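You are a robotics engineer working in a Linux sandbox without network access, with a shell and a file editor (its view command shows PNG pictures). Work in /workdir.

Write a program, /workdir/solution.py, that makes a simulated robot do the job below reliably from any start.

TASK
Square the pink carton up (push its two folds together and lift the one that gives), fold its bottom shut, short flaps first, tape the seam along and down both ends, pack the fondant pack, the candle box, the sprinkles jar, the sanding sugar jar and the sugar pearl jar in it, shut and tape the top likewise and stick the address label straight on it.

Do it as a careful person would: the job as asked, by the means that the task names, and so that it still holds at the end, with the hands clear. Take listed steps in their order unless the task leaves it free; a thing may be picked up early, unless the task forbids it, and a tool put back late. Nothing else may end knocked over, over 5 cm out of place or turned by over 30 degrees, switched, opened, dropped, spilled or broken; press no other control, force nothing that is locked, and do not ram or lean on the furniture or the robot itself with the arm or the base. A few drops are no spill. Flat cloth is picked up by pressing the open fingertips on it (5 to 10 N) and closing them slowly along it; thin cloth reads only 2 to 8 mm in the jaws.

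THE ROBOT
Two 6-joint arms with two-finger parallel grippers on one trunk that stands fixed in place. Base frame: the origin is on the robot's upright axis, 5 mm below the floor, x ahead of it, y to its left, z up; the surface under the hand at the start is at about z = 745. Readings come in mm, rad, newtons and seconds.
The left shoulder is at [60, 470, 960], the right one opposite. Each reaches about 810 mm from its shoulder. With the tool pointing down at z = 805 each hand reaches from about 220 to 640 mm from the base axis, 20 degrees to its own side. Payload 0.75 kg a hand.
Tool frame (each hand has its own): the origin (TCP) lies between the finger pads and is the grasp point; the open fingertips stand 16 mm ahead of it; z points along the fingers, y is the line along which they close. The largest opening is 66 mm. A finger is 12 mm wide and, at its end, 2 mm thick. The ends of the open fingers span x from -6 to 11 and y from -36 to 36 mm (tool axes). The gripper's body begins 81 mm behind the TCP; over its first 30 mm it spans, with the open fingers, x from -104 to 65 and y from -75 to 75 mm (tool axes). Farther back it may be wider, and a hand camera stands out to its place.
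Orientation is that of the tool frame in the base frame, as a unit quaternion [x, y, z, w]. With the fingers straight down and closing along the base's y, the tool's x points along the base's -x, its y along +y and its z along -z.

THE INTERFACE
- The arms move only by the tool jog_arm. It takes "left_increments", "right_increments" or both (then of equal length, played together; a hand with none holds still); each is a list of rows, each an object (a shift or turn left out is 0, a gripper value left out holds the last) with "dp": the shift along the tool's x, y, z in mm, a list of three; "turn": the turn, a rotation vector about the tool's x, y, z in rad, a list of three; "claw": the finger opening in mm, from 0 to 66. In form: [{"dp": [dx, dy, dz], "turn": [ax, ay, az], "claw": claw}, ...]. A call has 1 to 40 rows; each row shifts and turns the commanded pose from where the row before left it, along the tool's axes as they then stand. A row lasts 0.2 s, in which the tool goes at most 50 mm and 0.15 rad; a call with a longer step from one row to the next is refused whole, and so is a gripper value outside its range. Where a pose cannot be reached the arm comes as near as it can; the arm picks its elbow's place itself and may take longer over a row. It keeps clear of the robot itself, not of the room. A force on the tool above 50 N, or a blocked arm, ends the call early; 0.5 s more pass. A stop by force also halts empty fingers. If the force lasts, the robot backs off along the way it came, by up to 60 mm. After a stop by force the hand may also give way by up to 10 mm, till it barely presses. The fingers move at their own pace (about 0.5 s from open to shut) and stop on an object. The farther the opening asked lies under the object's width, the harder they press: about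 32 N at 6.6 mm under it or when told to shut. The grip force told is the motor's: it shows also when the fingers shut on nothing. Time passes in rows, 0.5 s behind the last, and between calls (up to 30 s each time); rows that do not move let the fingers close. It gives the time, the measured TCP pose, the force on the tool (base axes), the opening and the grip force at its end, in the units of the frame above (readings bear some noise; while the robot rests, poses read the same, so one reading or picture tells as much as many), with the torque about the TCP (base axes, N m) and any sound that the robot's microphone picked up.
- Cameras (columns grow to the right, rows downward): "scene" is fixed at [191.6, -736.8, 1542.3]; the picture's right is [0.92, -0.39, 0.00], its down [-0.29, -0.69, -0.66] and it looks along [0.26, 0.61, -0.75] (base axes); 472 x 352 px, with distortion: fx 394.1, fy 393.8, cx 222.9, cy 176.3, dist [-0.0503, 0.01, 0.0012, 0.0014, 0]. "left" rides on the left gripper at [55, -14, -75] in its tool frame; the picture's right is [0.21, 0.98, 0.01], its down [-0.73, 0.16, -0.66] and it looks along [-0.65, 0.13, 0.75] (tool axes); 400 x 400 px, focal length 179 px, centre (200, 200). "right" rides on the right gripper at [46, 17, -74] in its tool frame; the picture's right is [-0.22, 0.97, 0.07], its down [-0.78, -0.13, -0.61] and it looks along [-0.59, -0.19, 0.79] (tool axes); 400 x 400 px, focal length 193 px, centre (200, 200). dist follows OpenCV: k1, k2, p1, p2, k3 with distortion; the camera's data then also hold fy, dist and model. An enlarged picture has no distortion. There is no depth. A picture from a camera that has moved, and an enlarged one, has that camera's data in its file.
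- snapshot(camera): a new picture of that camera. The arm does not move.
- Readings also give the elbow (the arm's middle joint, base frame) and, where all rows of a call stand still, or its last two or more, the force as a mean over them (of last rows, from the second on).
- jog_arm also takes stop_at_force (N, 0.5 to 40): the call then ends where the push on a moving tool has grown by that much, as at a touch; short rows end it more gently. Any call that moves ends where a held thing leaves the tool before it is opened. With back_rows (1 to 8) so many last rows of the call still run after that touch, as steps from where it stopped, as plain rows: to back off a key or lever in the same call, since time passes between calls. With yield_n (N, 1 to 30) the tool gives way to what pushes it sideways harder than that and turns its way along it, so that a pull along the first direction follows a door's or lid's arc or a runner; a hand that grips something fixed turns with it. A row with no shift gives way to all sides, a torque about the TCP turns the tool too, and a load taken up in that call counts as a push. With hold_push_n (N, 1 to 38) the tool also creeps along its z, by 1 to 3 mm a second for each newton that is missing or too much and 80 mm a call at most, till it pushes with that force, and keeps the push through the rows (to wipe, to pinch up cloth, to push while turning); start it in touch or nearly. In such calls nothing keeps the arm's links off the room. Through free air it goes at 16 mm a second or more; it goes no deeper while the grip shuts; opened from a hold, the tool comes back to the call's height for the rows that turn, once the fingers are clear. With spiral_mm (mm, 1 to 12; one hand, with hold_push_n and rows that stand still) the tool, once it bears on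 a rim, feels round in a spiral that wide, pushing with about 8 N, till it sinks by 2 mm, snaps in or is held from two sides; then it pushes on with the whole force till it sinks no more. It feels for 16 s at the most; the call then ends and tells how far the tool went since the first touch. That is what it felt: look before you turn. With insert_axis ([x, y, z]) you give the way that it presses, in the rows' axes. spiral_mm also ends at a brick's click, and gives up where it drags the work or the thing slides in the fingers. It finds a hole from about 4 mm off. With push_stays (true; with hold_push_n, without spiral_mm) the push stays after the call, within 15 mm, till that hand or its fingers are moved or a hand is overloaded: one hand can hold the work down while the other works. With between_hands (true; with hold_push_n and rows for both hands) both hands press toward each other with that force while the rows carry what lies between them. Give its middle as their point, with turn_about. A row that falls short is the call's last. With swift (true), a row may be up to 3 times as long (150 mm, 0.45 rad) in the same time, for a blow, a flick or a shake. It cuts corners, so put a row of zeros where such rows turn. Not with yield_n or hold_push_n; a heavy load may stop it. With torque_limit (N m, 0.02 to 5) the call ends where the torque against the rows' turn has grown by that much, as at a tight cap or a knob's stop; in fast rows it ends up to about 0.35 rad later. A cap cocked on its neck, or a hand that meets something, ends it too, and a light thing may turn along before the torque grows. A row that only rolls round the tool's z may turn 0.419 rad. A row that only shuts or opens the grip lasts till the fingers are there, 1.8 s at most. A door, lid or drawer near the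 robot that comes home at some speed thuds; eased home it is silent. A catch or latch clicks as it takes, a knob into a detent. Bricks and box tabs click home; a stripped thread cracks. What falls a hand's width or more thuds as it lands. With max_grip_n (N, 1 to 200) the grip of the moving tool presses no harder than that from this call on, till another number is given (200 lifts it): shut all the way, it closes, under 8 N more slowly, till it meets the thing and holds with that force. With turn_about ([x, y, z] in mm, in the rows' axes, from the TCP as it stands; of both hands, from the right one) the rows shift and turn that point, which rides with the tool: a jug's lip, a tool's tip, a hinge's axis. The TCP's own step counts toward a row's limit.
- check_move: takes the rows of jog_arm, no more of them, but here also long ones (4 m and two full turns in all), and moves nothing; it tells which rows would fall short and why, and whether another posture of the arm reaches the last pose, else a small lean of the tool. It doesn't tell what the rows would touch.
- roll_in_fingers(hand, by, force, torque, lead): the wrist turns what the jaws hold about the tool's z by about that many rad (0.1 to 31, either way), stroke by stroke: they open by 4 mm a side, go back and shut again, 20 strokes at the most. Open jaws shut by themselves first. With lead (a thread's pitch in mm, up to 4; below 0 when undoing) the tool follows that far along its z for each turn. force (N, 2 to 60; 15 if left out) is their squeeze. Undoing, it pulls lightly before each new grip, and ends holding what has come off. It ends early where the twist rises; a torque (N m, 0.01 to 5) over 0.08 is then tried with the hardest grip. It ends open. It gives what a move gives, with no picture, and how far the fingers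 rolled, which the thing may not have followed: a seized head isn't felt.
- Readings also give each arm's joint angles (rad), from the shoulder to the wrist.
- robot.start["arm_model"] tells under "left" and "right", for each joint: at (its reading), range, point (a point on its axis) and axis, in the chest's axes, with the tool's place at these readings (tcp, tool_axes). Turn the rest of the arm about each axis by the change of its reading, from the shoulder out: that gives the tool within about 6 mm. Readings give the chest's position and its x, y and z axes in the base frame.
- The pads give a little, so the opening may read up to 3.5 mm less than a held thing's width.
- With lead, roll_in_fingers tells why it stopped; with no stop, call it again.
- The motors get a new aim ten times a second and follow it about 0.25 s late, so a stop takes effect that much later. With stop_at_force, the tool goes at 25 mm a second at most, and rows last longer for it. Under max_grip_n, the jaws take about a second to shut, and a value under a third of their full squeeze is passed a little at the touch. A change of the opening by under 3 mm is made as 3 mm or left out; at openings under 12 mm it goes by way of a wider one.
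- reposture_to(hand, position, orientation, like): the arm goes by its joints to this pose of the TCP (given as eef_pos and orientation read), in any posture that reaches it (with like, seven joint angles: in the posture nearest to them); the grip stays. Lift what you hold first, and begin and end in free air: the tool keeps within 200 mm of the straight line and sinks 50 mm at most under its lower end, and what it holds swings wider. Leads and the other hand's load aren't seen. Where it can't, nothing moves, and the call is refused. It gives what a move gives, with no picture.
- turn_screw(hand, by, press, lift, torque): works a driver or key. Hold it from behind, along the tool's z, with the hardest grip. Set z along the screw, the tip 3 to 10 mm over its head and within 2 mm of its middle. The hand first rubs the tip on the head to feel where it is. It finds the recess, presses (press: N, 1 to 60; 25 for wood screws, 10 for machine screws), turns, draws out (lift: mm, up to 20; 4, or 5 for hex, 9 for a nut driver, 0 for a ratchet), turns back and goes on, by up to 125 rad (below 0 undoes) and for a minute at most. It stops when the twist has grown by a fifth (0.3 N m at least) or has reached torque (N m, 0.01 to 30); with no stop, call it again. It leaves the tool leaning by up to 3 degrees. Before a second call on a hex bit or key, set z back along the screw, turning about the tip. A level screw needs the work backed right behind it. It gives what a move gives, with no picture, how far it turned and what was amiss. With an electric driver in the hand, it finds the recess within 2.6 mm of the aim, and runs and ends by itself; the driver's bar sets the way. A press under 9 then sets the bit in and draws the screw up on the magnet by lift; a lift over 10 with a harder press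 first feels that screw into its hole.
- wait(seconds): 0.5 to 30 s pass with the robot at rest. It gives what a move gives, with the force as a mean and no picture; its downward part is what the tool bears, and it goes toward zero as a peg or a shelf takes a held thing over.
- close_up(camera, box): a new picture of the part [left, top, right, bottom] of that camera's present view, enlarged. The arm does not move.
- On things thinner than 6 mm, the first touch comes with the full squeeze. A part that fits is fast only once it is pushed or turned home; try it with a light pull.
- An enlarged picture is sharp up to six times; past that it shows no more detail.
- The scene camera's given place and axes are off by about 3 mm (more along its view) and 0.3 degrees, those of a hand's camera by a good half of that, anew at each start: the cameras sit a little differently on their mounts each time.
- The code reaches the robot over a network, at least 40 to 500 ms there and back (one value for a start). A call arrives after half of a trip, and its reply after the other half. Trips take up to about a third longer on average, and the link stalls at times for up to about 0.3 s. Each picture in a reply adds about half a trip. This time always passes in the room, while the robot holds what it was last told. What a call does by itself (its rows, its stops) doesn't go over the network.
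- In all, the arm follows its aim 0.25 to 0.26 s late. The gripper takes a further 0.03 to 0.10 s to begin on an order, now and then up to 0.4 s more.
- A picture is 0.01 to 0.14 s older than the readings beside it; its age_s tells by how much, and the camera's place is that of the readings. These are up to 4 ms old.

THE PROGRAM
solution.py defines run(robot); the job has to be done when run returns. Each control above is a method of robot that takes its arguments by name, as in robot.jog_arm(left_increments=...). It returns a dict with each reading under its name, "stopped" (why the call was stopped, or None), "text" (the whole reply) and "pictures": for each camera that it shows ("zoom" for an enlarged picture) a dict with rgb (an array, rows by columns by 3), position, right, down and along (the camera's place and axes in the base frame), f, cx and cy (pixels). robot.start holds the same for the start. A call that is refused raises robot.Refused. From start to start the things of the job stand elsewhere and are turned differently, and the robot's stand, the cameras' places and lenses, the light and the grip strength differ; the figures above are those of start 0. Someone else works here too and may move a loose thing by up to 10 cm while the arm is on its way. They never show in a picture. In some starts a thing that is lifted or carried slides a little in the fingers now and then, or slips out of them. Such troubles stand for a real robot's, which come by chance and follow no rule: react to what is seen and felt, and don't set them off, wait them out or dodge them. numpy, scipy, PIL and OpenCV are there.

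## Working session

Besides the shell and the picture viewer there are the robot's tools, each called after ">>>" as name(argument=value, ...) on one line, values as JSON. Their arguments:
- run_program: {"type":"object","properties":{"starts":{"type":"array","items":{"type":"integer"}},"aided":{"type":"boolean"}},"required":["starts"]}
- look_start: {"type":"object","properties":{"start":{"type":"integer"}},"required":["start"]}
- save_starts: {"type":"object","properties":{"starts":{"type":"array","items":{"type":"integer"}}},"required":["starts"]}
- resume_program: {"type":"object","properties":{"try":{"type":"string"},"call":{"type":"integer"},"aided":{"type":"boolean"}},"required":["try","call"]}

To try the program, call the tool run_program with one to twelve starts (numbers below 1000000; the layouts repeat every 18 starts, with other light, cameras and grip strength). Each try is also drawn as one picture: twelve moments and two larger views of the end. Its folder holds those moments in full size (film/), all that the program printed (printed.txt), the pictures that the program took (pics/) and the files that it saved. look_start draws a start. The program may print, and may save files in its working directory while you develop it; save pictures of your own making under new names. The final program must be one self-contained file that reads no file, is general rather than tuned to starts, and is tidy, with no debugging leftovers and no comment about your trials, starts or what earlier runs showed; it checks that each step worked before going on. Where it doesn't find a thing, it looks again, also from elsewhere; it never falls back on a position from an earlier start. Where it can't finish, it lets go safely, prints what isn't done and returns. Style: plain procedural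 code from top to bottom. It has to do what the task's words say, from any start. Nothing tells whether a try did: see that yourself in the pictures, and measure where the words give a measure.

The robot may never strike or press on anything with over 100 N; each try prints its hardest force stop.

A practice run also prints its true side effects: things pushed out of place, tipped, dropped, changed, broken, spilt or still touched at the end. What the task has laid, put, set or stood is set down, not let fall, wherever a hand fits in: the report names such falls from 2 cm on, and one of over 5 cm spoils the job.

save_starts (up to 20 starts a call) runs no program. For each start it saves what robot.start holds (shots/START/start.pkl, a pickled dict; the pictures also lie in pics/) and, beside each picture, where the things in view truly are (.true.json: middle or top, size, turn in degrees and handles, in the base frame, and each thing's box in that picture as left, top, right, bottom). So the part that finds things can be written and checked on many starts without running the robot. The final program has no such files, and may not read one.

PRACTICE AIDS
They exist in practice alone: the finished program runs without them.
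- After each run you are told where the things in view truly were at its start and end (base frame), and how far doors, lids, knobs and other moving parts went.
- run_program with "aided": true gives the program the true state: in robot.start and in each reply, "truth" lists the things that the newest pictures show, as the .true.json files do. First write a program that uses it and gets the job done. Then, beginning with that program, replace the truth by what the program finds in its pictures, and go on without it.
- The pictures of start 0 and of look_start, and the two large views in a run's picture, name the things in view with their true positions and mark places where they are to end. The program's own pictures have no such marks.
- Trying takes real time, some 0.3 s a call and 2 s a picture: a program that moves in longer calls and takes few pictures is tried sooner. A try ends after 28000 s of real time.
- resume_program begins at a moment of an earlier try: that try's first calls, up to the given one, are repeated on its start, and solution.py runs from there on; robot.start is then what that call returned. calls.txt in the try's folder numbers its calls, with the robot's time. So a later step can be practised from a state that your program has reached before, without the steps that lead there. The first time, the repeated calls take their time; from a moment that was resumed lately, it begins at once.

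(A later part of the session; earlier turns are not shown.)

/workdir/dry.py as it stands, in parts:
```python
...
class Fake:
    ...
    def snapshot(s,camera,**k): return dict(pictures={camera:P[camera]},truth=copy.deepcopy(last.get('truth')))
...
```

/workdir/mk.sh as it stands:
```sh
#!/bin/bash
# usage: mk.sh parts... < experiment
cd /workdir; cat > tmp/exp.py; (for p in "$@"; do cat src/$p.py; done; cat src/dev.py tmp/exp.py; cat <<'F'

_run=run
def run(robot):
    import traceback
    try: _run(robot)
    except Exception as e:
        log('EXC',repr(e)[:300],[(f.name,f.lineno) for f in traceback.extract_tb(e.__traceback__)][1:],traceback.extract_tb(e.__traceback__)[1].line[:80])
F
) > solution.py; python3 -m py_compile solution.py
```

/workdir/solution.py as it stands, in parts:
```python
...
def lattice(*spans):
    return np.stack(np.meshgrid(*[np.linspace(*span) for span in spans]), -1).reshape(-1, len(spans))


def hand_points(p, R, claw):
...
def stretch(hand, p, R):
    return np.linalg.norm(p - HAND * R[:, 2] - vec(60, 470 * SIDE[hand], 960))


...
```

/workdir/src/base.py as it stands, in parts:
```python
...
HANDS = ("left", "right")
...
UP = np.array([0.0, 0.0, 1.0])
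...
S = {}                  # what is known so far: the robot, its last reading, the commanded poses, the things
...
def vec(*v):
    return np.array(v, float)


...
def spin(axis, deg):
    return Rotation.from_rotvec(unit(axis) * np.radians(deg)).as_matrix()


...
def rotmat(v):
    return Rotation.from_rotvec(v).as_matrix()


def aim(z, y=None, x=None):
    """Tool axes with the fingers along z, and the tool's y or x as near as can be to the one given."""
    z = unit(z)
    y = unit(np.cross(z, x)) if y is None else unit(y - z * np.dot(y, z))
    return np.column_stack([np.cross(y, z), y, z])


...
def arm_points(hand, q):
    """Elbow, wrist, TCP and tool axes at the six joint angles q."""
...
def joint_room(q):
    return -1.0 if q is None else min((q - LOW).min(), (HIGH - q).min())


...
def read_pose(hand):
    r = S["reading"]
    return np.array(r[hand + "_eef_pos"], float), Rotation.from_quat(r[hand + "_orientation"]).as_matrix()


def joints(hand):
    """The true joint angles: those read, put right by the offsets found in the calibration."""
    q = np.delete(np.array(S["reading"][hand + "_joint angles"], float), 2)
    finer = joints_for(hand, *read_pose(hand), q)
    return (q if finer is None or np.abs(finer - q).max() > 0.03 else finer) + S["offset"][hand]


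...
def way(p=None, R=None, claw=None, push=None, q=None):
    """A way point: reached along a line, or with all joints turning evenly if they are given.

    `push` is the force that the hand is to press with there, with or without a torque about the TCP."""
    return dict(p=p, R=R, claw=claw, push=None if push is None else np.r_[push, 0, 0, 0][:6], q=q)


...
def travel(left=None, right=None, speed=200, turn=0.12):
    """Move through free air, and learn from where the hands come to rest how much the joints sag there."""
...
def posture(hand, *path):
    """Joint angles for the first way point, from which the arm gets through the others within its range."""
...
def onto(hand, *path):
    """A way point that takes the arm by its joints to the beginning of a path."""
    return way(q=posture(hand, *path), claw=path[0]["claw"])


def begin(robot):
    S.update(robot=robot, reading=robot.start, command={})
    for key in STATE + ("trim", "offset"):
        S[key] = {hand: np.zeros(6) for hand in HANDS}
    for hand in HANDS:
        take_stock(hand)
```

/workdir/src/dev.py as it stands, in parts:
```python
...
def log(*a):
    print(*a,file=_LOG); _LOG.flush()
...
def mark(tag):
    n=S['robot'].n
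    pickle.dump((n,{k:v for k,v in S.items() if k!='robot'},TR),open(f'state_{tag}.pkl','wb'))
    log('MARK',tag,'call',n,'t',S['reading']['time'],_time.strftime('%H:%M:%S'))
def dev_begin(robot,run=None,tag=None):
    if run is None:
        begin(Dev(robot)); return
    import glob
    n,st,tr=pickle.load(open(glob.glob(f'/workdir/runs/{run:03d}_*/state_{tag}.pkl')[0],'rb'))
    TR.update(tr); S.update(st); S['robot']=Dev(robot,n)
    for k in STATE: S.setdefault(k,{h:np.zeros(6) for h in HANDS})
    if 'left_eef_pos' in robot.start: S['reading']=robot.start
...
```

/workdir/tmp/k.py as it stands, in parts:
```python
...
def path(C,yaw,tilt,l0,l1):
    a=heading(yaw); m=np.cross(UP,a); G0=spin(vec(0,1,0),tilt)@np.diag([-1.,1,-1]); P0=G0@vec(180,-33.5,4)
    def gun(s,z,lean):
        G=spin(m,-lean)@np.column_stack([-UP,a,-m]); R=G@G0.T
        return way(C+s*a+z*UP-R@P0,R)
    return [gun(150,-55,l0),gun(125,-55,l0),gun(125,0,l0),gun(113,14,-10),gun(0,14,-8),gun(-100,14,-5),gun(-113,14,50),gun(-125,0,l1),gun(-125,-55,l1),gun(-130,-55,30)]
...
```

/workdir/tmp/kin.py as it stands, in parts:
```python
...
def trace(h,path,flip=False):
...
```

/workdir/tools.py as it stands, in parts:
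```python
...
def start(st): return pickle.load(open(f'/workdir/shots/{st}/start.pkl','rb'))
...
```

View /workdir/tmp/a.png

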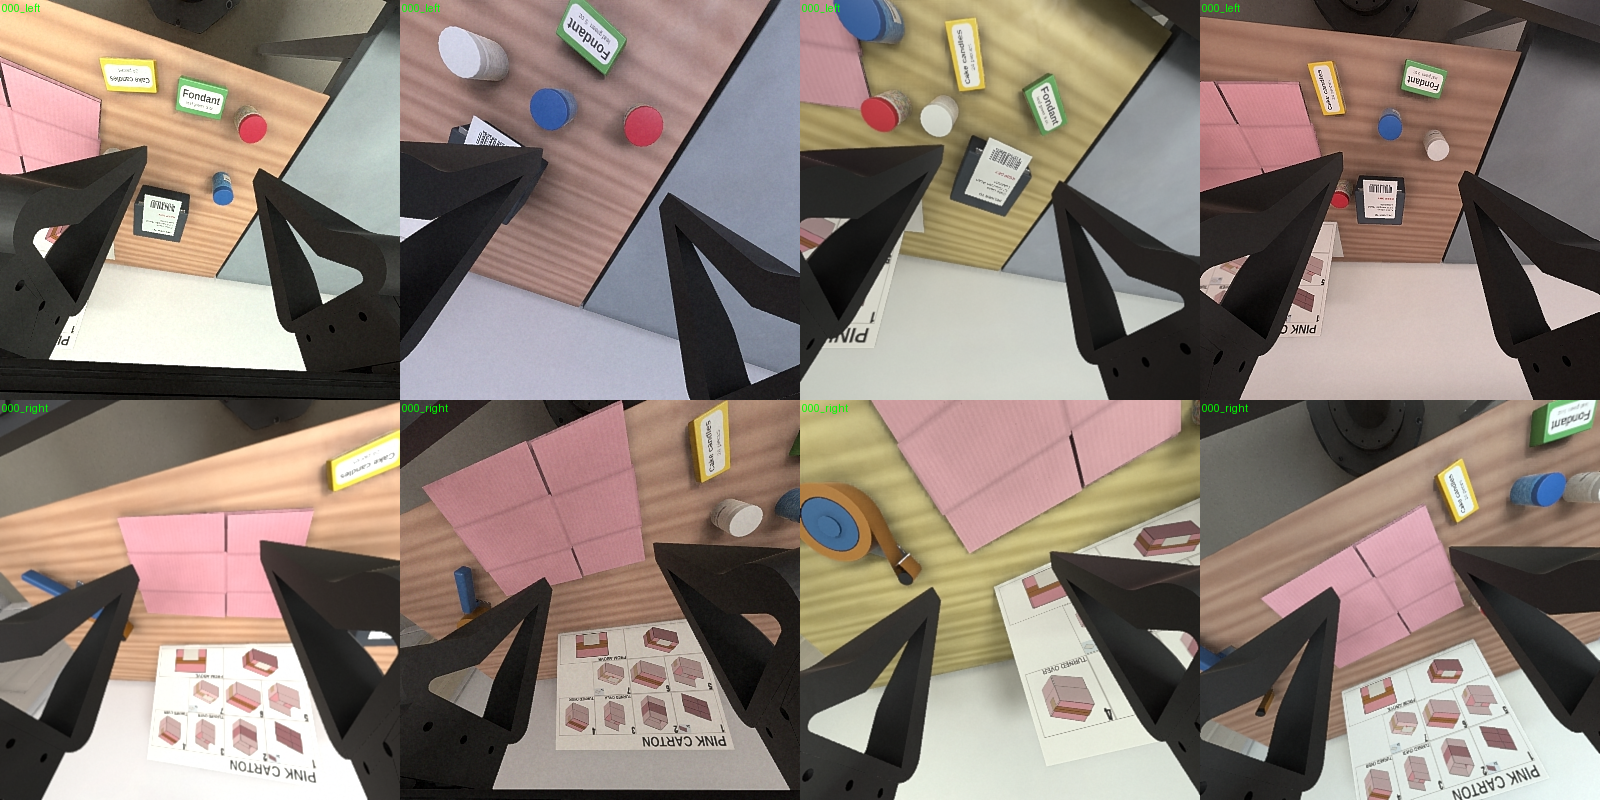

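```bash
cd /workdir && cat > src/see.py <<'E'


# ---------------------------------------------------------------- pictures

def as_view(camera, picture):
    """A picture with its camera's place; a hand's camera is noted by its place on the hand and the arm's joints."""
    view = {key: picture[key] for key in ("rgb", "f", "cx", "cy")}
    view.update(camera=camera, fy=picture.get("fy", picture["f"]), dist=picture.get("dist"))
    p, R = np.array(picture["position"], float), np.column_stack([picture[key] for key in ("right", "down", "along")])
    if camera in HANDS:
        tcp, axes = read_pose(camera)
        p, R, view["q"] = axes.T @ (p - tcp), axes.T @ R, joints(camera) - S["offset"][camera]
    view["mount"] = p, R
    smooth = cv2.GaussianBlur(view["rgb"].astype(np.float32), (0, 0), 0.8)
    level = np.log(smooth + 8)
    view["tint"], view["light"] = level[..., ::2] - level[..., 1:2], smooth.max(2)
    return placed(view, S["offset"].get(camera), S["camera error"][camera])


def placed(view, offset, error):
    """The view with its camera put where the joints' offsets and the mount's error say that it is."""
    p, R = view["mount"][0] + error[:3], rotmat(error[3:]) @ view["mount"][1]
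    if view["camera"] in HANDS:
        tcp, axes = arm_points(view["camera"], view["q"] + offset)[2:]
        p, R = tcp + axes @ p, axes @ R
    return dict(view, eye=p, axes=R)


def snap(camera):
    return as_view(camera, S["robot"].snapshot(camera=camera)["pictures"][camera])


def project(view, points):
    d = (points - view["eye"]) @ view["axes"]
    x, y = np.moveaxis(np.clip(d[..., :2] / np.maximum(d[..., 2:], 1), -20, 20), -1, 0)
    if view["dist"] is not None:
        k1, k2, p1, p2, k3 = view["dist"]
        r = np.minimum(x * x + y * y, 1.5)
        gain = 1 + r * (k1 + r * (k2 + r * k3))
        x, y = x * gain + 2 * p1 * x * y + p2 * (r + 2 * x * x), y * gain + p1 * (r + 2 * y * y) + 2 * p2 * x * y
    return np.stack([view["cx"] + view["f"] * x, view["cy"] + view["fy"] * y], -1)


def sample(image, pixels):
    """The image's values at a table of pixel places, NaN outside it."""
    return cv2.remap(np.asarray(image, np.float32), pixels.astype(np.float32), None, cv2.INTER_LINEAR,
                     borderValue=(np.nan,) * 4)


def looking(hand, eye, target, roll):
    """A way point from which the hand's camera sees the target in the part of its picture that the fingers leave free."""
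    p, R = S["mount"][hand]
    line = target - eye
    R = aim(line, x=spin(line, roll) @ vec(-1, 0, -1)) @ aim(R @ vec(0, -0.4, 1), x=vec(1, 0, 0)).T
    return way(eye - R @ p, R, 66)
E
cat > tmp/sv.py <<'E'
import sys; sys.path.insert(0,'/workdir')
from tools import *
for f in ('goods','see'): exec(open(f'/workdir/src/{f}.py').read())
exec(open('/workdir/tmp/tour.py').read())
for st in range(18):
    class Rb: start=start(st)
    begin(Rb); S['camera error']={c:np.zeros(6) for c in HANDS+('scene',)}; S['mount']={h:as_view(h,Rb.start['pictures'][h])['mount'] for h in HANDS}
    q={h:joints(h) for h in HANDS}; o=[]
    for k,row in enumerate(TOUR):
        q1={h:posture(h,looking(h,vec(*e[:2],745+e[2]),vec(*e[3:5],745),e[5])) for h,e in zip(HANDS,row)}
        low=1e9;near=1e9;far=0
        for t in np.linspace(0,1,9):
            P=[hand_points(*arm_points(h,q[h]+t*(q1[h]-q[h]))[2:],66) for h in HANDS]
            low=min(low,min(p[:,2].min() for p in P)-745); near=min(near,np.linalg.norm(P[0][:,None]-P[1],axis=2).min()); far=max(far,max((p[:,0]-.55*(p[:,2]-745)).max() for p in P))
        o.append((low,near,-far,min(joint_room(q1[h]) for h in HANDS),min(590-stretch(h,*arm_points(h,q1[h])[2:]) for h in HANDS))); q=q1
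        if st==0: print(k,q['left'],q['right'],np.array(o[-1]))
    print(st,np.min(o,0),end='; ')
E
cat > tmp/tour.py <<'E'
TOUR = (((350, 130, 380, 400, 110, 0), (350, -240, 340, 430, -220, 0)),
        ((470, 190, 340, 500, 120, 60), (370, -350, 290, 430, -220, -80)),
        ((300, 270, 330, 380, 170, 120), (470, -330, 320, 430, -220, -170)),
        ((430, 60, 330, 480, 30, 170), (420, -500, 240, 430, -220, -190)),
        ((400, 30, 300, 430, -190, 170), (470, -540, 360, 520, -530, -110)),
        ((330, -60, 300, 430, -190, 100), (380, -620, 340, 480, -560, -30)),
        ((230, -50, 260, 430, -190, 50), (400, -440, 330, 500, -520, 30)),
        ((360, -40, 280, 430, -190, -20), (230, -420, 260, 430, -220, 30)),
        ((480, 110, 260, 430, -150, -60), (330, -230, 290, 430, -220, 70)),
        ((300, 120, 330, 420, -60, 0), (450, -210, 330, 450, -210, -30)))
E
python3 tmp/sv.py
```

```text
0 [0.7 0.5 1.  0.2 1.8 0.7] [0.5 0.1 1.6 0.2 1.4 0.4] [ 240.5  145.2 -318.2    0.4   30. ]Traceback (most recent call last):
  File "/workdir/tmp/sv.py", line 10, in <module>
    q1={h:posture(h,looking(h,vec(*e[:2],745+e[2]),vec(*e[3:5],745),e[5])) for h,e in zip(HANDS,row)}
          ~~~~~~~^^^^^^^^^^^^^^^^^^^^^^^^^^^^^^^^^^^^^^^^^^^^^^^^^^^^^^^^^
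  File "<string>", line 325, in posture
tools.Failed: the left arm does not reach [ 495.  150. 1004.]
```

```bash
cd /workdir && python3 - <<'E'
s=open('src/see.py').read(); i=s.index('def looking')
s=s[:i]+'''def looking(p, target, roll):
    """A way point from which a hand's camera sees the target in the part of its picture that the fingers leave free."""
    line = target - p
    return way(p, aim(line, x=spin(line, roll) @ vec(-1, 0, -1)) @ spin(vec(0, 1, 0), 18), 66)
'''
open('src/see.py','w').write(s)
E
cat > tmp/sv.py <<'E'
import sys; sys.path.insert(0,'/workdir')
from tools import *
for f in ('goods','see'): exec(open(f'/workdir/src/{f}.py').read())
class Rb: start=start(0)
begin(Rb); S['camera error']={c:np.zeros(6) for c in HANDS+('scene',)}; V={h:as_view(h,Rb.start['pictures'][h]) for h in HANDS}
def ok(h,w):
    try: q=posture(h,w)
    except Failed: return None
    P=hand_points(w['p'],w['R'],66)
    if stretch(h,w['p'],w['R'])<575 and joint_room(q)>.3 and q[4]>.3 and P[:,2].min()>745+150 and (P[:,0]-.55*(P[:,2]-745)).max()<480 and abs(q[3])<2: return q
K=vec(440,-220,745)
pts=[];nn=[]
for s in np.linspace(-170,170,9):
    for g in (1,-1): pts.append(K+vec(g*125,s,0)); nn.append(vec(g,0,0))
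for s in np.linspace(-110,110,6):
    for g in (1,-1): pts.append(K+vec(s,g*185,0)); nn.append(vec(0,g,0))
pts=np.array(pts);nn=np.array(nn)
for h in HANDS:
    c=[]
    for x,y,z,roll in lattice((250,500,6),(-500,100,13),(170,270,2),(-180,150,12)):
        q=ok(h,looking(vec(x,y,745+z),K,roll))
        if q is None: continue
        v=dict(V[h],q=q); f=lambda e,d=0:project(placed(v,e[:6],np.r_[e[6:9],0,0,0]),pts+e[9:12]+e[12]*np.cross(UP,pts-K)+d)
        u=f(np.zeros(13)); t=f(np.zeros(13),np.cross(UP,nn))-u; n=t[:,::-1]*(1,-1); n/=np.linalg.norm(n,axis=1)[:,None]
        vis=(u[:,0]>5)&(u[:,0]<395)&(u[:,1]>5)&((u[:,1]<145)|((abs(u[:,0]-200)<50)&(u[:,1]<350)))
        sc=np.r_[[.04]*6,[2]*3,[10]*3,.03]
        J=np.array([((f(e*sc*.01)-u)*n).sum(1)[vis]*100 for e in np.eye(13)]).T
        if len(J)<8: continue
        N=np.eye(len(J))*.5+J[:,:6]@J[:,:6].T*(.003/.04)**2
        c.append(((x,y,z,roll),q,J.T@np.linalg.solve(N,J)))
    H=np.eye(13); ch=[]
    for k in range(7):
        b=min(c,key=lambda e:np.trace(np.linalg.inv(H+e[2])[:6,:6])-1e-3*np.linalg.slogdet(H+e[2])[1]); H=H+b[2]; ch.append(b); c=[e for e in c if np.abs(e[1]-b[1]).max()>.4]
    for b in sorted(ch,key=lambda b:b[1][5]): print(h,np.array(b[0]).astype(int),b[1])
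    print(np.sqrt(np.diag(np.linalg.inv(H)))*sc*np.r_[[57]*6,[1]*6,57])
for h,p,t in (('left',(350,130,290),(400,110)),('left',(450,200,250),(540,120)),('left',(300,270,250),(370,220)),('left',(400,50,250),(520,20)),('right',(450,-500,280),(520,-500)),('right',(380,-620,260),(480,-600)),('right',(400,-420,250),(520,-520))):
    print(h,p,[(r,round(float(q[5]),1)) for r in range(-180,180,30) for q in [ok(h,looking(vec(*p)+745*UP,vec(*t,745),r))] if q is not None])
E
python3 tmp/sv.py
```

```text
left [ 250 -150  270 -120] [ 1.4  0.7  1.  -0.8  1.  -2.7]
left [500 100 270  60] [ 0.5  0.6  0.9  0.5  1.4 -1.3]
left [250 100 270 150] [ 1.4 -0.2  2.3 -1.5  0.6 -0.3]
left [450 100 270 -30] [0.5 0.6 1.1 0.9 1.5 0.1]
left [250 100 270 -90] [ 0.9 -0.2  2.4  2.   0.4  0.2]
left [250   0 170  30] [ 1.3  0.3  1.9 -0.8  0.4  1.1]
left [ 500  100  270 -120] [0.4 0.6 1.2 1.2 1.3 1.3]
[0.6 0.4 0.4 0.1 0.1 0.2 0.9 0.9 1.7 7.8 4.7 2.5 0.7]
right [ 500 -450  170  -60] [-0.2  0.5  1.5  0.6  1.5 -2.2]
right [ 250 -300  270 -150] [ 1.3 -0.6  2.5 -1.   1.1 -0.9]
right [ 300 -350  170  -30] [ 0.3 -0.4  2.6  0.4  0.5 -0.8]
right [ 250 -450  270  120] [-0.9 -0.5  2.6  1.   1.7  0.5]
right [ 250 -500  270 -180] [-1.2 -0.5  2.6  1.   1.7  1.4]
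right [250 -50 170  30] [ 1.4  0.6  1.3 -0.6  1.6  2.2]
right [ 250 -450  270 -150] [-1.  -1.   2.7  1.   1.4  2.3]
[0.9 0.2 0.2 0.1 0.2 0.2 0.7 0.7 1.3 4.2 6.2 1.6 0.9]
left (350, 130, 290) [(-180, -2.0), (-150, -2.7), (-90, 2.2), (-60, 1.7), (-30, 1.2), (0, 0.7), (30, 0.3), (60, -0.2), (90, -0.6), (120, -1.1), (150, -1.5)]
left (450, 200, 250) [(-180, -2.5), (-120, 1.9), (-90, 1.4), (-60, 1.0), (-30, 0.6), (0, 0.3), (30, -0.1), (60, -0.5), (90, -0.9), (120, -1.3), (150, -1.7)]
left (300, 270, 250) [(-180, -2.1), (-120, 2.3), (-90, 1.6), (-60, 1.2), (-30, 0.8), (0, 0.4), (30, 0.1), (60, -0.3), (90, -0.7), (120, -1.0), (150, -1.5)]
left (400, 50, 250) [(-180, -1.7), (-150, -2.3), (-90, 2.4), (-60, 1.8), (-30, 1.3), (0, 0.8), (90, -0.5), (120, -0.9), (150, -1.3)]
right (450, -500, 280) [(-150, -2.5), (-120, -1.8), (-90, -1.3), (-60, -0.9), (-30, -0.5), (0, -0.1), (30, 0.3), (60, 0.8), (90, 1.2), (120, 1.7), (150, 2.2)]
right (380, -620, 260) [(-180, 2.0), (-120, -2.6), (-90, -1.9), (-60, -1.4), (-30, -0.9), (0, -0.6), (30, -0.2), (60, 0.2), (90, 0.6), (120, 1.0), (150, 1.5)]
right (400, -420, 250) [(-180, -1.9), (-150, -1.3), (-120, -0.9), (-90, -0.5), (-60, -0.1), (-30, 0.3), (0, 0.7), (30, 1.0), (60, 1.5), (90, 2.0), (150, -2.6)]
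```

```bash
cd /workdir && cat > src/survey.py <<'E'


# ---------------------------------------------------------------- the first look round

TABLE = 745.0           # roughly, till it is measured
MIDDLE = (440, -220)
# For each hand: the TCP's x, y and height, the spot on the table that it looks at, and its roll.
TOUR = ((((350, 130, 290), (400, 110), 0), ((300, -250, 270), MIDDLE, 0)),
        (((450, 200, 250), (540, 120), 90), ((280, -100, 170), MIDDLE, 30)),
        (((300, 270, 250), (370, 220), -60), ((300, -350, 170), MIDDLE, -30)),
        (((400, 50, 250), (520, 20), -30), ((250, -300, 270), MIDDLE, -150)),
        (((500, 100, 270), MIDDLE, -120), ((500, -450, 170), MIDDLE, -60)),
        (((450, 100, 270), MIDDLE, -30), ((450, -500, 280), (520, -500), -60)),
        (((500, 100, 270), MIDDLE, 60), ((400, -420, 250), (520, -520), 30)),
        (((250, -150, 270), MIDDLE, -120), ((380, -620, 260), (480, -600), 60)),
        (((250, 100, 270), MIDDLE, 150), ((250, -450, 270), MIDDLE, 120)),
        (((250, 0, 170), MIDDLE, 30), ((250, -500, 270), MIDDLE, 180)),
        (((250, 100, 270), MIDDLE, -90), ((250, -450, 270), MIDDLE, -150)))


def look_round():
    S["camera error"] = {camera: np.zeros(6) for camera in HANDS + ("scene",)}
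    views = [as_view(camera, picture) for camera, picture in S["robot"].start["pictures"].items()]
    for stop in TOUR:
        travel(**{hand: onto(hand, looking(vec(*p) + TABLE * UP, vec(*spot, TABLE), roll))
                  for hand, (p, spot, roll) in zip(HANDS, stop)})
        views += [snap(hand) for hand in HANDS]
    return views + [snap("scene")]
E
./mk.sh base see survey <<'E'
def run(robot):
    dev_begin(robot); mark('0'); V=look_round()
    pickle.dump([{k:v for k,v in w.items() if k not in('tint','light')} for w in V],open('views.pkl','wb')); mark('tour')
E
python3 dry.py 6 0
```

```text
dry ok
```

>>> run_program(starts=[0,1,2,3,4,5,6,7,8,9,10,11], aided=true)

```text
start 0: the program ran to its end; ended at 58 s after 34 calls; force stops 0; side effects: none; picture: runs/070_start0/film.png
truly, at the start (base frame, mm): fondant pack middle [335.0, 125.0, 762.0], turned 91.0 degrees; pink carton inside top [444.0, -167.0, 823.0], turned -100.0 degrees; candle box middle [331.0, 8.0, 757.0], turned -79.0 degrees; sprinkles jar middle [350.0, 213.0, 781.0], turned 161.0 degrees; sanding sugar jar middle [493.0, 210.0, 781.0], turned -149.0 degrees; sugar pearl jar middle [492.0, -29.0, 781.0], turned 38.0 degrees; address label middle [577.0, 89.0, 820.0], turned -91.0 degrees; pink carton front bottom flap middle [401.0, -159.0, 747.0], turned to 0.0 degrees (shut 90.0, open 0.0); pink carton left bottom flap middle [411.0, -125.0, 753.0], turned to 0.0 degrees (shut 90.0, open 0.0); pink carton back bottom flap middle [374.0, -307.0, 756.0], turned to 0.0 degrees (shut 90.0, open 0.0); pink carton right bottom flap middle [372.0, -342.0, 749.0], turned to -0.0 degrees (shut 90.0, open 0.0); pink carton left wall middle [494.0, -140.0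, 753.0], turned to 2.0 degrees (shut 90.0, open 0.0); pink carton back wall middle [462.0, -322.0, 756.0], turned to 178.0 degrees (shut 90.0, open 0.0); label feeder middle [603.0, 88.0, 782.0], turned -91.0 degrees; pink carton right wall middle [456.0, -357.0, 749.0], turned to 2.0 degrees (shut 90.0, open 0.0); pink carton left top flap middle [578.0, -155.0, 753.0], turned to 0.0 degrees (shut 90.0, open 0.0)
truly, at the end (base frame, mm): fondant pack middle [335.0, 125.0, 762.0], turned 91.0 degrees; pink carton inside top [444.0, -167.0, 823.0], turned -100.0 degrees; candle box middle [331.0, 8.0, 757.0], turned -79.0 degrees; sprinkles jar middle [350.0, 213.0, 781.0], turned 161.0 degrees; sanding sugar jar middle [493.0, 210.0, 781.0], turned -149.0 degrees; sugar pearl jar middle [492.0, -29.0, 781.0], turned 38.0 degrees; address label middle [577.0, 89.0, 820.0], turned -91.0 degrees; pink carton right bottom flap middle [372.0, -342.0, 749.0], turned to -0.0 degrees (shut 90.0, open 0.0); pink carton back bottom flap middle [374.0, -307.0, 756.0], turned to 0.0 degrees (shut 90.0, open 0.0); pink carton right wall middle [456.0, -357.0, 749.0], turned to 2.0 degrees (shut 90.0, open 0.0); pink carton back wall middle [462.0, -322.0, 756.0], turned to 178.0 degrees (shut 90.0, open 0.0); blue tape gun middle [485.0, -604.0, 774.0], turned 45.0 degrees; pink carton left bottom flap middle [411.0, -125.0, 753.0], turned to 0.0 degrees (shut 90.0, open 0.0); pink carton right top flap middle [539.0, -372.0, 749.0], turned to -0.0 degrees (shut 90.0, open 0.0); pink carton back top flap middle [549.0, -338.0, 756.0], turned to 0.0 degrees (shut 90.0, open 0.0); pink carton front bottom flap middle [401.0, -159.0, 747.0], turned to 0.0 degrees (shut 90.0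, open 0.0)
truly, parts that move: pink carton front bottom flap turns from 90 (shut) to 0 (open) degrees: 0 at the start, 0 to 0 on the way, 0 at the end; pink carton left bottom flap turns from 90 (shut) to 0 (open) degrees: 0 at the start, 0 to 0 on the way, 0 at the end; pink carton back bottom flap turns from 90 (shut) to 0 (open) degrees: 0 at the start, 0 to 0 on the way, 0 at the end; pink carton right bottom flap turns from 90 (shut) to 0 (open) degrees: -0 at the start, -0 to -0 on the way, -0 at the end; pink carton left wall turns from 90 (shut) to 0 (open) degrees: 2 at the start, 2 to 2 on the way, 2 at the end; pink carton back wall turns from 90 (shut) to 0 (open) degrees: 178 at the start, 178 to 178 on the way, 178 at the end; pink carton right wall turns from 90 (shut) to 0 (open) degrees: 2 at the start, 2 to 2 on the way, 2 at the end; pink carton left top flap turns from 90 (shut) to 0 (open) degrees: 0 at the start, 0 to 0 on the way, 0 at the end

start 1: the program ran to its end; ended at 56 s after 34 calls; force stops 0; side effects: none; picture: runs/070_start1/film.png
truly, at the start (base frame, mm): pink carton middle [431.0, -185.0, 736.0], turned -88.0 degrees; fondant pack middle [353.0, 140.0, 750.0], turned -71.0 degrees; pink carton inside top [387.0, -186.0, 812.0], turned -88.0 degrees; candle box middle [511.0, 8.0, 747.0], turned 154.0 degrees; sprinkles jar middle [305.0, -38.0, 768.0], turned 50.0 degrees; sanding sugar jar middle [304.0, 281.0, 768.0], turned -28.0 degrees; sugar pearl jar middle [390.0, 57.0, 768.0], turned 79.0 degrees; address label middle [454.0, 171.0, 809.0], turned -67.0 degrees; label feeder middle [478.0, 181.0, 771.0], turned -67.0 degrees; pink carton left bottom flap middle [345.0, -153.0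, 742.0], turned to 0.0 degrees (shut 90.0, open 0.0); pink carton front bottom flap middle [343.0, -188.0, 736.0], turned to 0.0 degrees (shut 90.0, open 0.0); pink carton left wall middle [430.0, -150.0, 742.0], turned to 2.0 degrees (shut 90.0, open 0.0); pink carton back bottom flap middle [348.0, -338.0, 745.0], turned to 0.0 degrees (shut 90.0, open 0.0); pink carton left top flap middle [515.0, -146.0, 742.0], turned to 0.0 degrees (shut 90.0, open 0.0); pink carton back wall middle [437.0, -335.0, 745.0], turned to 178.0 degrees (shut 90.0, open 0.0); pink carton front top flap middle [520.0, -181.0, 736.0], turned to 0.0 degrees (shut 90.0, open 0.0)
truly, at the end (base frame, mm): pink carton middle [431.0, -185.0, 736.0], turned -88.0 degrees; fondant pack middle [353.0, 140.0, 750.0], turned -71.0 degrees; pink carton inside top [387.0, -186.0, 812.0], turned -88.0 degrees; candle box middle [511.0, 8.0, 747.0], turned 154.0 degrees; sprinkles jar middle [305.0, -38.0, 768.0], turned 50.0 degrees; sanding sugar jar middle [304.0, 281.0, 768.0], turned -28.0 degrees; sugar pearl jar middle [390.0, 57.0, 768.0], turned 79.0 degrees; address label middle [454.0, 171.0, 809.0], turned -67.0 degrees; pink carton right bottom flap middle [353.0, -373.0, 738.0], turned to -0.0 degrees (shut 90.0, open 0.0); pink carton back bottom flap middle [348.0, -338.0, 745.0], turned to 0.0 degrees (shut 90.0, open 0.0); pink carton right wall middle [438.0, -370.0, 738.0], turned to 2.0 degrees (shut 90.0, open 0.0); label feeder middle [478.0, 181.0, 771.0], turned -67.0 degrees; pink carton back wall middle [437.0, -335.0, 745.0], turned to 178.0 degrees (shut 90.0, open 0.0); pink carton left bottom flap middle [345.0, -153.0, 742.0], turned to 0.0 degrees (shut 90.0,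 open 0.0); pink carton front bottom flap middle [343.0, -188.0, 736.0], turned to 0.0 degrees (shut 90.0, open 0.0); pink carton right top flap middle [523.0, -366.0, 738.0], turned to -0.0 degrees (shut 90.0, open 0.0)
truly, parts that move: pink carton left bottom flap turns from 90 (shut) to 0 (open) degrees: 0 at the start, 0 to 0 on the way, 0 at the end; pink carton front bottom flap turns from 90 (shut) to 0 (open) degrees: 0 at the start, 0 to 0 on the way, 0 at the end; pink carton left wall turns from 90 (shut) to 0 (open) degrees: 2 at the start, 2 to 2 on the way, 2 at the end; pink carton back bottom flap turns from 90 (shut) to 0 (open) degrees: 0 at the start, 0 to 0 on the way, 0 at the end; pink carton left top flap turns from 90 (shut) to 0 (open) degrees: 0 at the start, 0 to 0 on the way, 0 at the end; pink carton back wall turns from 90 (shut) to 0 (open) degrees: 178 at the start, 178 to 178 on the way, 178 at the end; pink carton front top flap turns from 90 (shut) to 0 (open) degrees: 0 at the start, 0 to 0 on the way, 0 at the end; pink carton right bottom flap turns from 90 (shut) to 0 (open) degrees: -0 at the start, -0 to -0 on the way, -0 at the end

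start 2: the program ran to its end; ended at 54 s after 34 calls; force stops 0; side effects: none; picture: runs/070_start2/film.png
truly, at the start (base frame, mm): pink carton middle [354.0, -135.0, 741.0], turned -96.0 degrees; fondant pack middle [385.0, 251.0, 756.0], turned -107.0 degrees; pink carton inside top [309.0, -130.0, 818.0], turned -96.0 degrees; candle box middle [335.0, 92.0, 752.0], turned -175.0 degrees; sprinkles jar middle [454.0, 344.0, 773.0], turned 17.0 degrees; sanding sugar jar middle [473.0, 228.0, 773.0], turned 97.0 degrees; sugar pearl jar middle [448.0, 120.0, 773.0], turned -7.0 degrees; address label middle [573.0, 160.0, 815.0], turned -107.0 degrees; pink carton left wall middle [357.0, -100.0, 748.0], turned to 2.0 degrees (shut 90.0, open 0.0); pink carton left bottom flap middle [272.0, -91.0, 748.0], turned to 0.0 degrees (shut 90.0, open 0.0); label feeder middle [598.0, 152.0, 777.0], turned -107.0 degrees; pink carton left top flap middle [442.0, -108.0, 748.0], turned to 0.0 degrees (shut 90.0, open 0.0); pink carton front bottom flap middle [265.0, -126.0, 741.0], turned to 0.0 degrees (shut 90.0, open 0.0); pink carton front top flap middle [442.0, -143.0, 741.0], turned to 0.0 degrees (shut 90.0, open 0.0); pink carton back wall middle [339.0, -284.0, 751.0], turned to 178.0 degrees (shut 90.0, open 0.0); pink carton back bottom flap middle [250.0, -275.0, 751.0], turned to 0.0 degrees (shut 90.0, open 0.0)
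truly, at the end (base frame, mm): pink carton middle [354.0, -135.0, 741.0], turned -96.0 degrees; fondant pack middle [385.0, 251.0, 756.0], turned -107.0 degrees; pink carton inside top [309.0, -130.0, 818.0], turned -96.0 degrees; candle box middle [335.0, 92.0, 752.0], turned -175.0 degrees; sprinkles jar middle [454.0, 344.0, 773.0], turned 17.0 degrees; sanding sugar jar middle [473.0, 228.0, 773.0], turned 97.0 degrees; sugar pearl jar middle [448.0, 120.0, 773.0], turned -7.0 degrees; address label middle [573.0, 160.0, 815.0], turned -107.0 degrees; pink carton back bottom flap middle [250.0, -275.0, 751.0], turned to 0.0 degrees (shut 90.0, open 0.0); pink carton back wall middle [339.0, -284.0, 751.0], turned to 178.0 degrees (shut 90.0, open 0.0); pink carton left bottom flap middle [272.0, -91.0, 748.0], turned to 0.0 degrees (shut 90.0, open 0.0); pink carton right top flap middle [420.0, -327.0, 744.0], turned to -0.0 degrees (shut 90.0, open 0.0); pink carton left wall middle [357.0, -100.0, 748.0], turned to 2.0 degrees (shut 90.0, open 0.0); pink carton back top flap middle [427.0, -293.0, 751.0], turned to 0.0 degrees (shut 90.0, open 0.0); blue tape gun middle [477.0, -517.0, 769.0], turned -41.0 degrees; pink carton front bottom flap middle [265.0, -126.0, 741.0], turned to 0.0 degrees (shut 90.0, open 0.0)
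truly, parts that move: pink carton left wall turns from 90 (shut) to 0 (open) degrees: 2 at the start, 2 to 2 on the way, 2 at the end; pink carton left bottom flap turns from 90 (shut) to 0 (open) degrees: 0 at the start, 0 to 0 on the way, 0 at the end; pink carton left top flap turns from 90 (shut) to 0 (open) degrees: 0 at the start, 0 to 0 on the way, 0 at the end; pink carton front bottom flap turns from 90 (shut) to 0 (open) degrees: 0 at the start, 0 to 0 on the way, 0 at the end; pink carton front top flap turns from 90 (shut) to 0 (open) degrees: 0 at the start, 0 to 0 on the way, 0 at the end; pink carton back wall turns from 90 (shut) to 0 (open) degrees: 178 at the start, 178 to 178 on the way, 178 at the end; pink carton back bottom flap turns from 90 (shut) to 0 (open) degrees: 0 at the start, 0 to 0 on the way, 0 at the end; pink carton back top flap turns from 90 (shut) to 0 (open) degrees: 0 at the start, 0 to 0 on the way, 0 at the end

start 3: the program ran to its end; ended at 51 s after 34 calls; force stops 0; side effects: none; picture: runs/070_start3/film.png
truly, at the start (base frame, mm): pink carton middle [387.0, -174.0, 737.0], turned -60.0 degrees; fondant pack middle [299.0, 43.0, 752.0], turned 70.0 degrees; pink carton inside top [348.0, -196.0, 814.0], turned -60.0 degrees; candle box middle [336.0, 198.0, 748.0], turned -94.0 degrees; sprinkles jar middle [394.0, 181.0, 772.0], turned 176.0 degrees; sanding sugar jar middle [403.0, 18.0, 772.0], turned 20.0 degrees; sugar pearl jar middle [532.0, -29.0, 772.0], turned 3.0 degrees; address label middle [538.0, 110.0, 811.0], turned -71.0 degrees; pink carton left bottom flap middle [296.0, -186.0, 744.0], turned to 0.0 degrees (shut 90.0, open 0.0); pink carton left wall middle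 [369.0, -143.0, 744.0], turned to 2.0 degrees (shut 90.0, open 0.0); pink carton front bottom flap middle [310.0, -218.0, 737.0], turned to 0.0 degrees (shut 90.0, open 0.0); label feeder middle [562.0, 119.0, 773.0], turned -71.0 degrees; pink carton left top flap middle [443.0, -101.0, 744.0], turned to 0.0 degrees (shut 90.0, open 0.0); pink carton front top flap middle [464.0, -129.0, 737.0], turned to 0.0 degrees (shut 90.0, open 0.0); pink carton back bottom flap middle [385.0, -348.0, 747.0], turned to 0.0 degrees (shut 90.0, open 0.0); pink carton back wall middle [462.0, -304.0, 747.0], turned to 178.0 degrees (shut 90.0, open 0.0)
truly, at the end (base frame, mm): pink carton middle [387.0, -174.0, 737.0], turned -60.0 degrees; fondant pack middle [299.0, 43.0, 752.0], turned 70.0 degrees; pink carton inside top [348.0, -196.0, 814.0], turned -60.0 degrees; candle box middle [336.0, 198.0, 748.0], turned -94.0 degrees; sprinkles jar middle [394.0, 181.0, 772.0], turned 176.0 degrees; sanding sugar jar middle [403.0, 18.0, 772.0], turned 20.0 degrees; sugar pearl jar middle [532.0, -29.0, 772.0], turned 3.0 degrees; address label middle [538.0, 110.0, 811.0], turned -71.0 degrees; pink carton back bottom flap middle [385.0, -348.0, 747.0], turned to 0.0 degrees (shut 90.0, open 0.0); pink carton right bottom flap middle [406.0, -377.0, 740.0], turned to -0.0 degrees (shut 90.0, open 0.0); pink carton front bottom flap middle [310.0, -218.0, 737.0], turned to 0.0 degrees (shut 90.0, open 0.0); blue tape gun middle [488.0, -593.0, 765.0], turned 56.0 degrees; pink carton back wall middle [462.0, -304.0, 747.0], turned to 178.0 degrees (shut 90.0, open 0.0); pink carton right wall middle [479.0, -334.0, 740.0], turned to 2.0 degrees (shut 90.0, open 0.0); pink carton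 left wall middle [369.0, -143.0, 744.0], turned to 2.0 degrees (shut 90.0, open 0.0); pink carton left bottom flap middle [296.0, -186.0, 744.0], turned to 0.0 degrees (shut 90.0, open 0.0)
truly, parts that move: pink carton left bottom flap turns from 90 (shut) to 0 (open) degrees: 0 at the start, 0 to 0 on the way, 0 at the end; pink carton left wall turns from 90 (shut) to 0 (open) degrees: 2 at the start, 2 to 2 on the way, 2 at the end; pink carton front bottom flap turns from 90 (shut) to 0 (open) degrees: 0 at the start, 0 to 0 on the way, 0 at the end; pink carton left top flap turns from 90 (shut) to 0 (open) degrees: 0 at the start, 0 to 0 on the way, 0 at the end; pink carton front top flap turns from 90 (shut) to 0 (open) degrees: 0 at the start, 0 to 0 on the way, 0 at the end; pink carton back bottom flap turns from 90 (shut) to 0 (open) degrees: 0 at the start, 0 to 0 on the way, 0 at the end; pink carton back wall turns from 90 (shut) to 0 (open) degrees: 178 at the start, 178 to 178 on the way, 178 at the end; pink carton right bottom flap turns from 90 (shut) to 0 (open) degrees: -0 at the start, -0 to -0 on the way, -0 at the end

start 4: the program ran to its end; ended at 64 s after 34 calls; force stops 0; side effects: none; picture: runs/070_start4/film.png
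truly, at the start (base frame, mm): pink carton middle [414.0, -182.0, 746.0], turned -79.0 degrees; fondant pack middle [299.0, 8.0, 760.0], turned -133.0 degrees; pink carton inside top [370.0, -191.0, 822.0], turned -79.0 degrees; candle box middle [408.0, 293.0, 756.0], turned 60.0 degrees; sprinkles jar middle [382.0, 165.0, 778.0], turned 32.0 degrees; sanding sugar jar middle [376.0, 80.0, 778.0], turned 94.0 degrees; sugar pearl jar middle [280.0, 188.0, 778.0], turned -14.0 degrees; address label middle [525.0, 90.0, 819.0], turned -105.0 degrees; pink carton left wall middle [407.0, -148.0, 752.0], turned to 2.0 degrees (shut 90.0, open 0.0); label feeder middle [551.0, 83.0, 781.0], turned -105.0 degrees; pink carton front bottom flap middle [327.0, -199.0, 746.0], turned to 0.0 degrees (shut 90.0, open 0.0); pink carton left bottom flap middle [324.0, -164.0, 752.0], turned to 0.0 degrees (shut 90.0, open 0.0); pink carton back wall middle [443.0, -329.0, 755.0], turned to 178.0 degrees (shut 90.0, open 0.0); pink carton left top flap middle [490.0, -131.0, 752.0], turned to 0.0 degrees (shut 90.0, open 0.0); pink carton front top flap middle [501.0, -165.0, 746.0], turned to 0.0 degrees (shut 90.0, open 0.0); pink carton back bottom flap middle [356.0, -346.0, 755.0], turned to 0.0 degrees (shut 90.0, open 0.0)
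truly, at the end (base frame, mm): pink carton middle [414.0, -182.0, 746.0], turned -79.0 degrees; fondant pack middle [299.0, 8.0, 760.0], turned -133.0 degrees; pink carton inside top [370.0, -191.0, 822.0], turned -79.0 degrees; candle box middle [408.0, 293.0, 756.0], turned 60.0 degrees; sprinkles jar middle [382.0, 165.0, 778.0], turned 32.0 degrees; sanding sugar jar middle [376.0, 80.0, 778.0], turned 94.0 degrees; sugar pearl jar middle [280.0, 188.0, 778.0], turned -14.0 degrees; address label middle [525.0, 90.0, 819.0], turned -105.0 degrees; pink carton back bottom flap middle [356.0, -346.0, 755.0], turned to 0.0 degrees (shut 90.0, open 0.0); pink carton back wall middle [443.0, -329.0, 755.0], turned to 178.0 degrees (shut 90.0, open 0.0); blue tape gun middle [482.0, -512.0, 773.0], turned 33.0 degrees; label feeder middle [551.0, 83.0, 781.0], turned -105.0 degrees; pink carton left bottom flap middle [324.0, -164.0, 752.0], turned to 0.0 degrees (shut 90.0, open 0.0); pink carton front bottom flap middle [327.0, -199.0, 746.0], turned to 0.0 degrees (shut 90.0, open 0.0); pink carton left wall middle [407.0, -148.0, 752.0], turned to 2.0 degrees (shut 90.0, open 0.0); pink carton back top flap middle [530.0, -312.0, 755.0], turned to 0.0 degrees (shut 90.0, open 0.0)
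truly, parts that move: pink carton left wall turns from 90 (shut) to 0 (open) degrees: 2 at the start, 2 to 2 on the way, 2 at the end; pink carton front bottom flap turns from 90 (shut) to 0 (open) degrees: 0 at the start, 0 to 0 on the way, 0 at the end; pink carton left bottom flap turns from 90 (shut) to 0 (open) degrees: 0 at the start, 0 to 0 on the way, 0 at the end; pink carton back wall turns from 90 (shut) to 0 (open) degrees: 178 at the start, 178 to 178 on the way, 178 at the end; pink carton left top flap turns from 90 (shut) to 0 (open) degrees: 0 at the start, 0 to 0 on the way, 0 at the end; pink carton front top flap turns from 90 (shut) to 0 (open) degrees: 0 at the start, 0 to 0 on the way, 0 at the end; pink carton back bottom flap turns from 90 (shut) to 0 (open) degrees: 0 at the start, 0 to 0 on the way, 0 at the end; pink carton back top flap turns from 90 (shut) to 0 (open) degrees: 0 at the start, 0 to 0 on the way, 0 at the end

start 5: the program ran to its end; ended at 60 s after 34 calls; force stops 0; side effects: none; picture: runs/070_start5/film.png
truly, at the start (base frame, mm): fondant pack middle [351.0, 80.0, 756.0], turned 67.0 degrees; pink carton inside top [488.0, -233.0, 820.0], turned -129.0 degrees; candle box middle [327.0, -70.0, 753.0], turned -95.0 degrees; sprinkles jar middle [473.0, -67.0, 778.0], turned -144.0 degrees; sanding sugar jar middle [361.0, 177.0, 778.0], turned -167.0 degrees; sugar pearl jar middle [435.0, 39.0, 778.0], turned 125.0 degrees; address label middle [580.0, -49.0, 817.0], turned -101.0 degrees; pink carton back wall middle [428.0, -378.0, 752.0], turned to 178.0 degrees (shut 90.0, open 0.0); pink carton right wall middle [406.0, -405.0, 746.0], turned to 2.0 degrees (shut 90.0,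 open 0.0); pink carton back bottom flap middle [359.0, -322.0, 752.0], turned to 0.0 degrees (shut 90.0, open 0.0); pink carton back top flap middle [498.0, -434.0, 752.0], turned to 0.0 degrees (shut 90.0, open 0.0); pink carton right bottom flap middle [340.0, -352.0, 746.0], turned to -0.0 degrees (shut 90.0, open 0.0); pink carton right top flap middle [472.0, -458.0, 746.0], turned to -0.0 degrees (shut 90.0, open 0.0); pink carton front bottom flap middle [454.0, -205.0, 743.0], turned to 0.0 degrees (shut 90.0, open 0.0); pink carton left wall middle [545.0, -234.0, 750.0], turned to 2.0 degrees (shut 90.0, open 0.0); pink carton front top flap middle [592.0, -317.0, 743.0], turned to 0.0 degrees (shut 90.0, open 0.0)
truly, at the end (base frame, mm): fondant pack middle [351.0, 80.0, 756.0], turned 67.0 degrees; pink carton inside top [488.0, -233.0, 820.0], turned -129.0 degrees; candle box middle [327.0, -70.0, 753.0], turned -95.0 degrees; sprinkles jar middle [473.0, -67.0, 778.0], turned -144.0 degrees; sanding sugar jar middle [361.0, 177.0, 778.0], turned -167.0 degrees; sugar pearl jar middle [435.0, 39.0, 778.0], turned 125.0 degrees; address label middle [580.0, -49.0, 817.0], turned -101.0 degrees; pink carton right bottom flap middle [340.0, -352.0, 746.0], turned to -0.0 degrees (shut 90.0, open 0.0); pink carton back bottom flap middle [359.0, -322.0, 752.0], turned to 0.0 degrees (shut 90.0, open 0.0); pink carton right wall middle [406.0, -405.0, 746.0], turned to 2.0 degrees (shut 90.0, open 0.0); pink carton back wall middle [428.0, -378.0, 752.0], turned to 178.0 degrees (shut 90.0, open 0.0); pink carton right top flap middle [472.0, -458.0, 746.0], turned to -0.0 degrees (shut 90.0, open 0.0); pink carton back top flap middle [498.0, -434.0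, 752.0], turned to 0.0 degrees (shut 90.0, open 0.0); blue tape gun middle [469.0, -618.0, 771.0], turned -19.0 degrees; pink carton front bottom flap middle [454.0, -205.0, 743.0], turned to 0.0 degrees (shut 90.0, open 0.0); pink carton left bottom flap middle [479.0, -180.0, 750.0], turned to 0.0 degrees (shut 90.0, open 0.0)
truly, parts that move: pink carton back wall turns from 90 (shut) to 0 (open) degrees: 178 at the start, 178 to 178 on the way, 178 at the end; pink carton right wall turns from 90 (shut) to 0 (open) degrees: 2 at the start, 2 to 2 on the way, 2 at the end; pink carton back bottom flap turns from 90 (shut) to 0 (open) degrees: 0 at the start, 0 to 0 on the way, 0 at the end; pink carton back top flap turns from 90 (shut) to 0 (open) degrees: 0 at the start, 0 to 0 on the way, 0 at the end; pink carton right bottom flap turns from 90 (shut) to 0 (open) degrees: -0 at the start, -0 to -0 on the way, -0 at the end; pink carton right top flap turns from 90 (shut) to 0 (open) degrees: -0 at the start, -0 to -0 on the way, -0 at the end; pink carton front bottom flap turns from 90 (shut) to 0 (open) degrees: 0 at the start, 0 to 0 on the way, 0 at the end; pink carton left wall turns from 90 (shut) to 0 (open) degrees: 2 at the start, 2 to 2 on the way, 2 at the end

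start 6: the program ran to its end; ended at 54 s after 34 calls; force stops 0; side effects: none; picture: runs/070_start6/film.png
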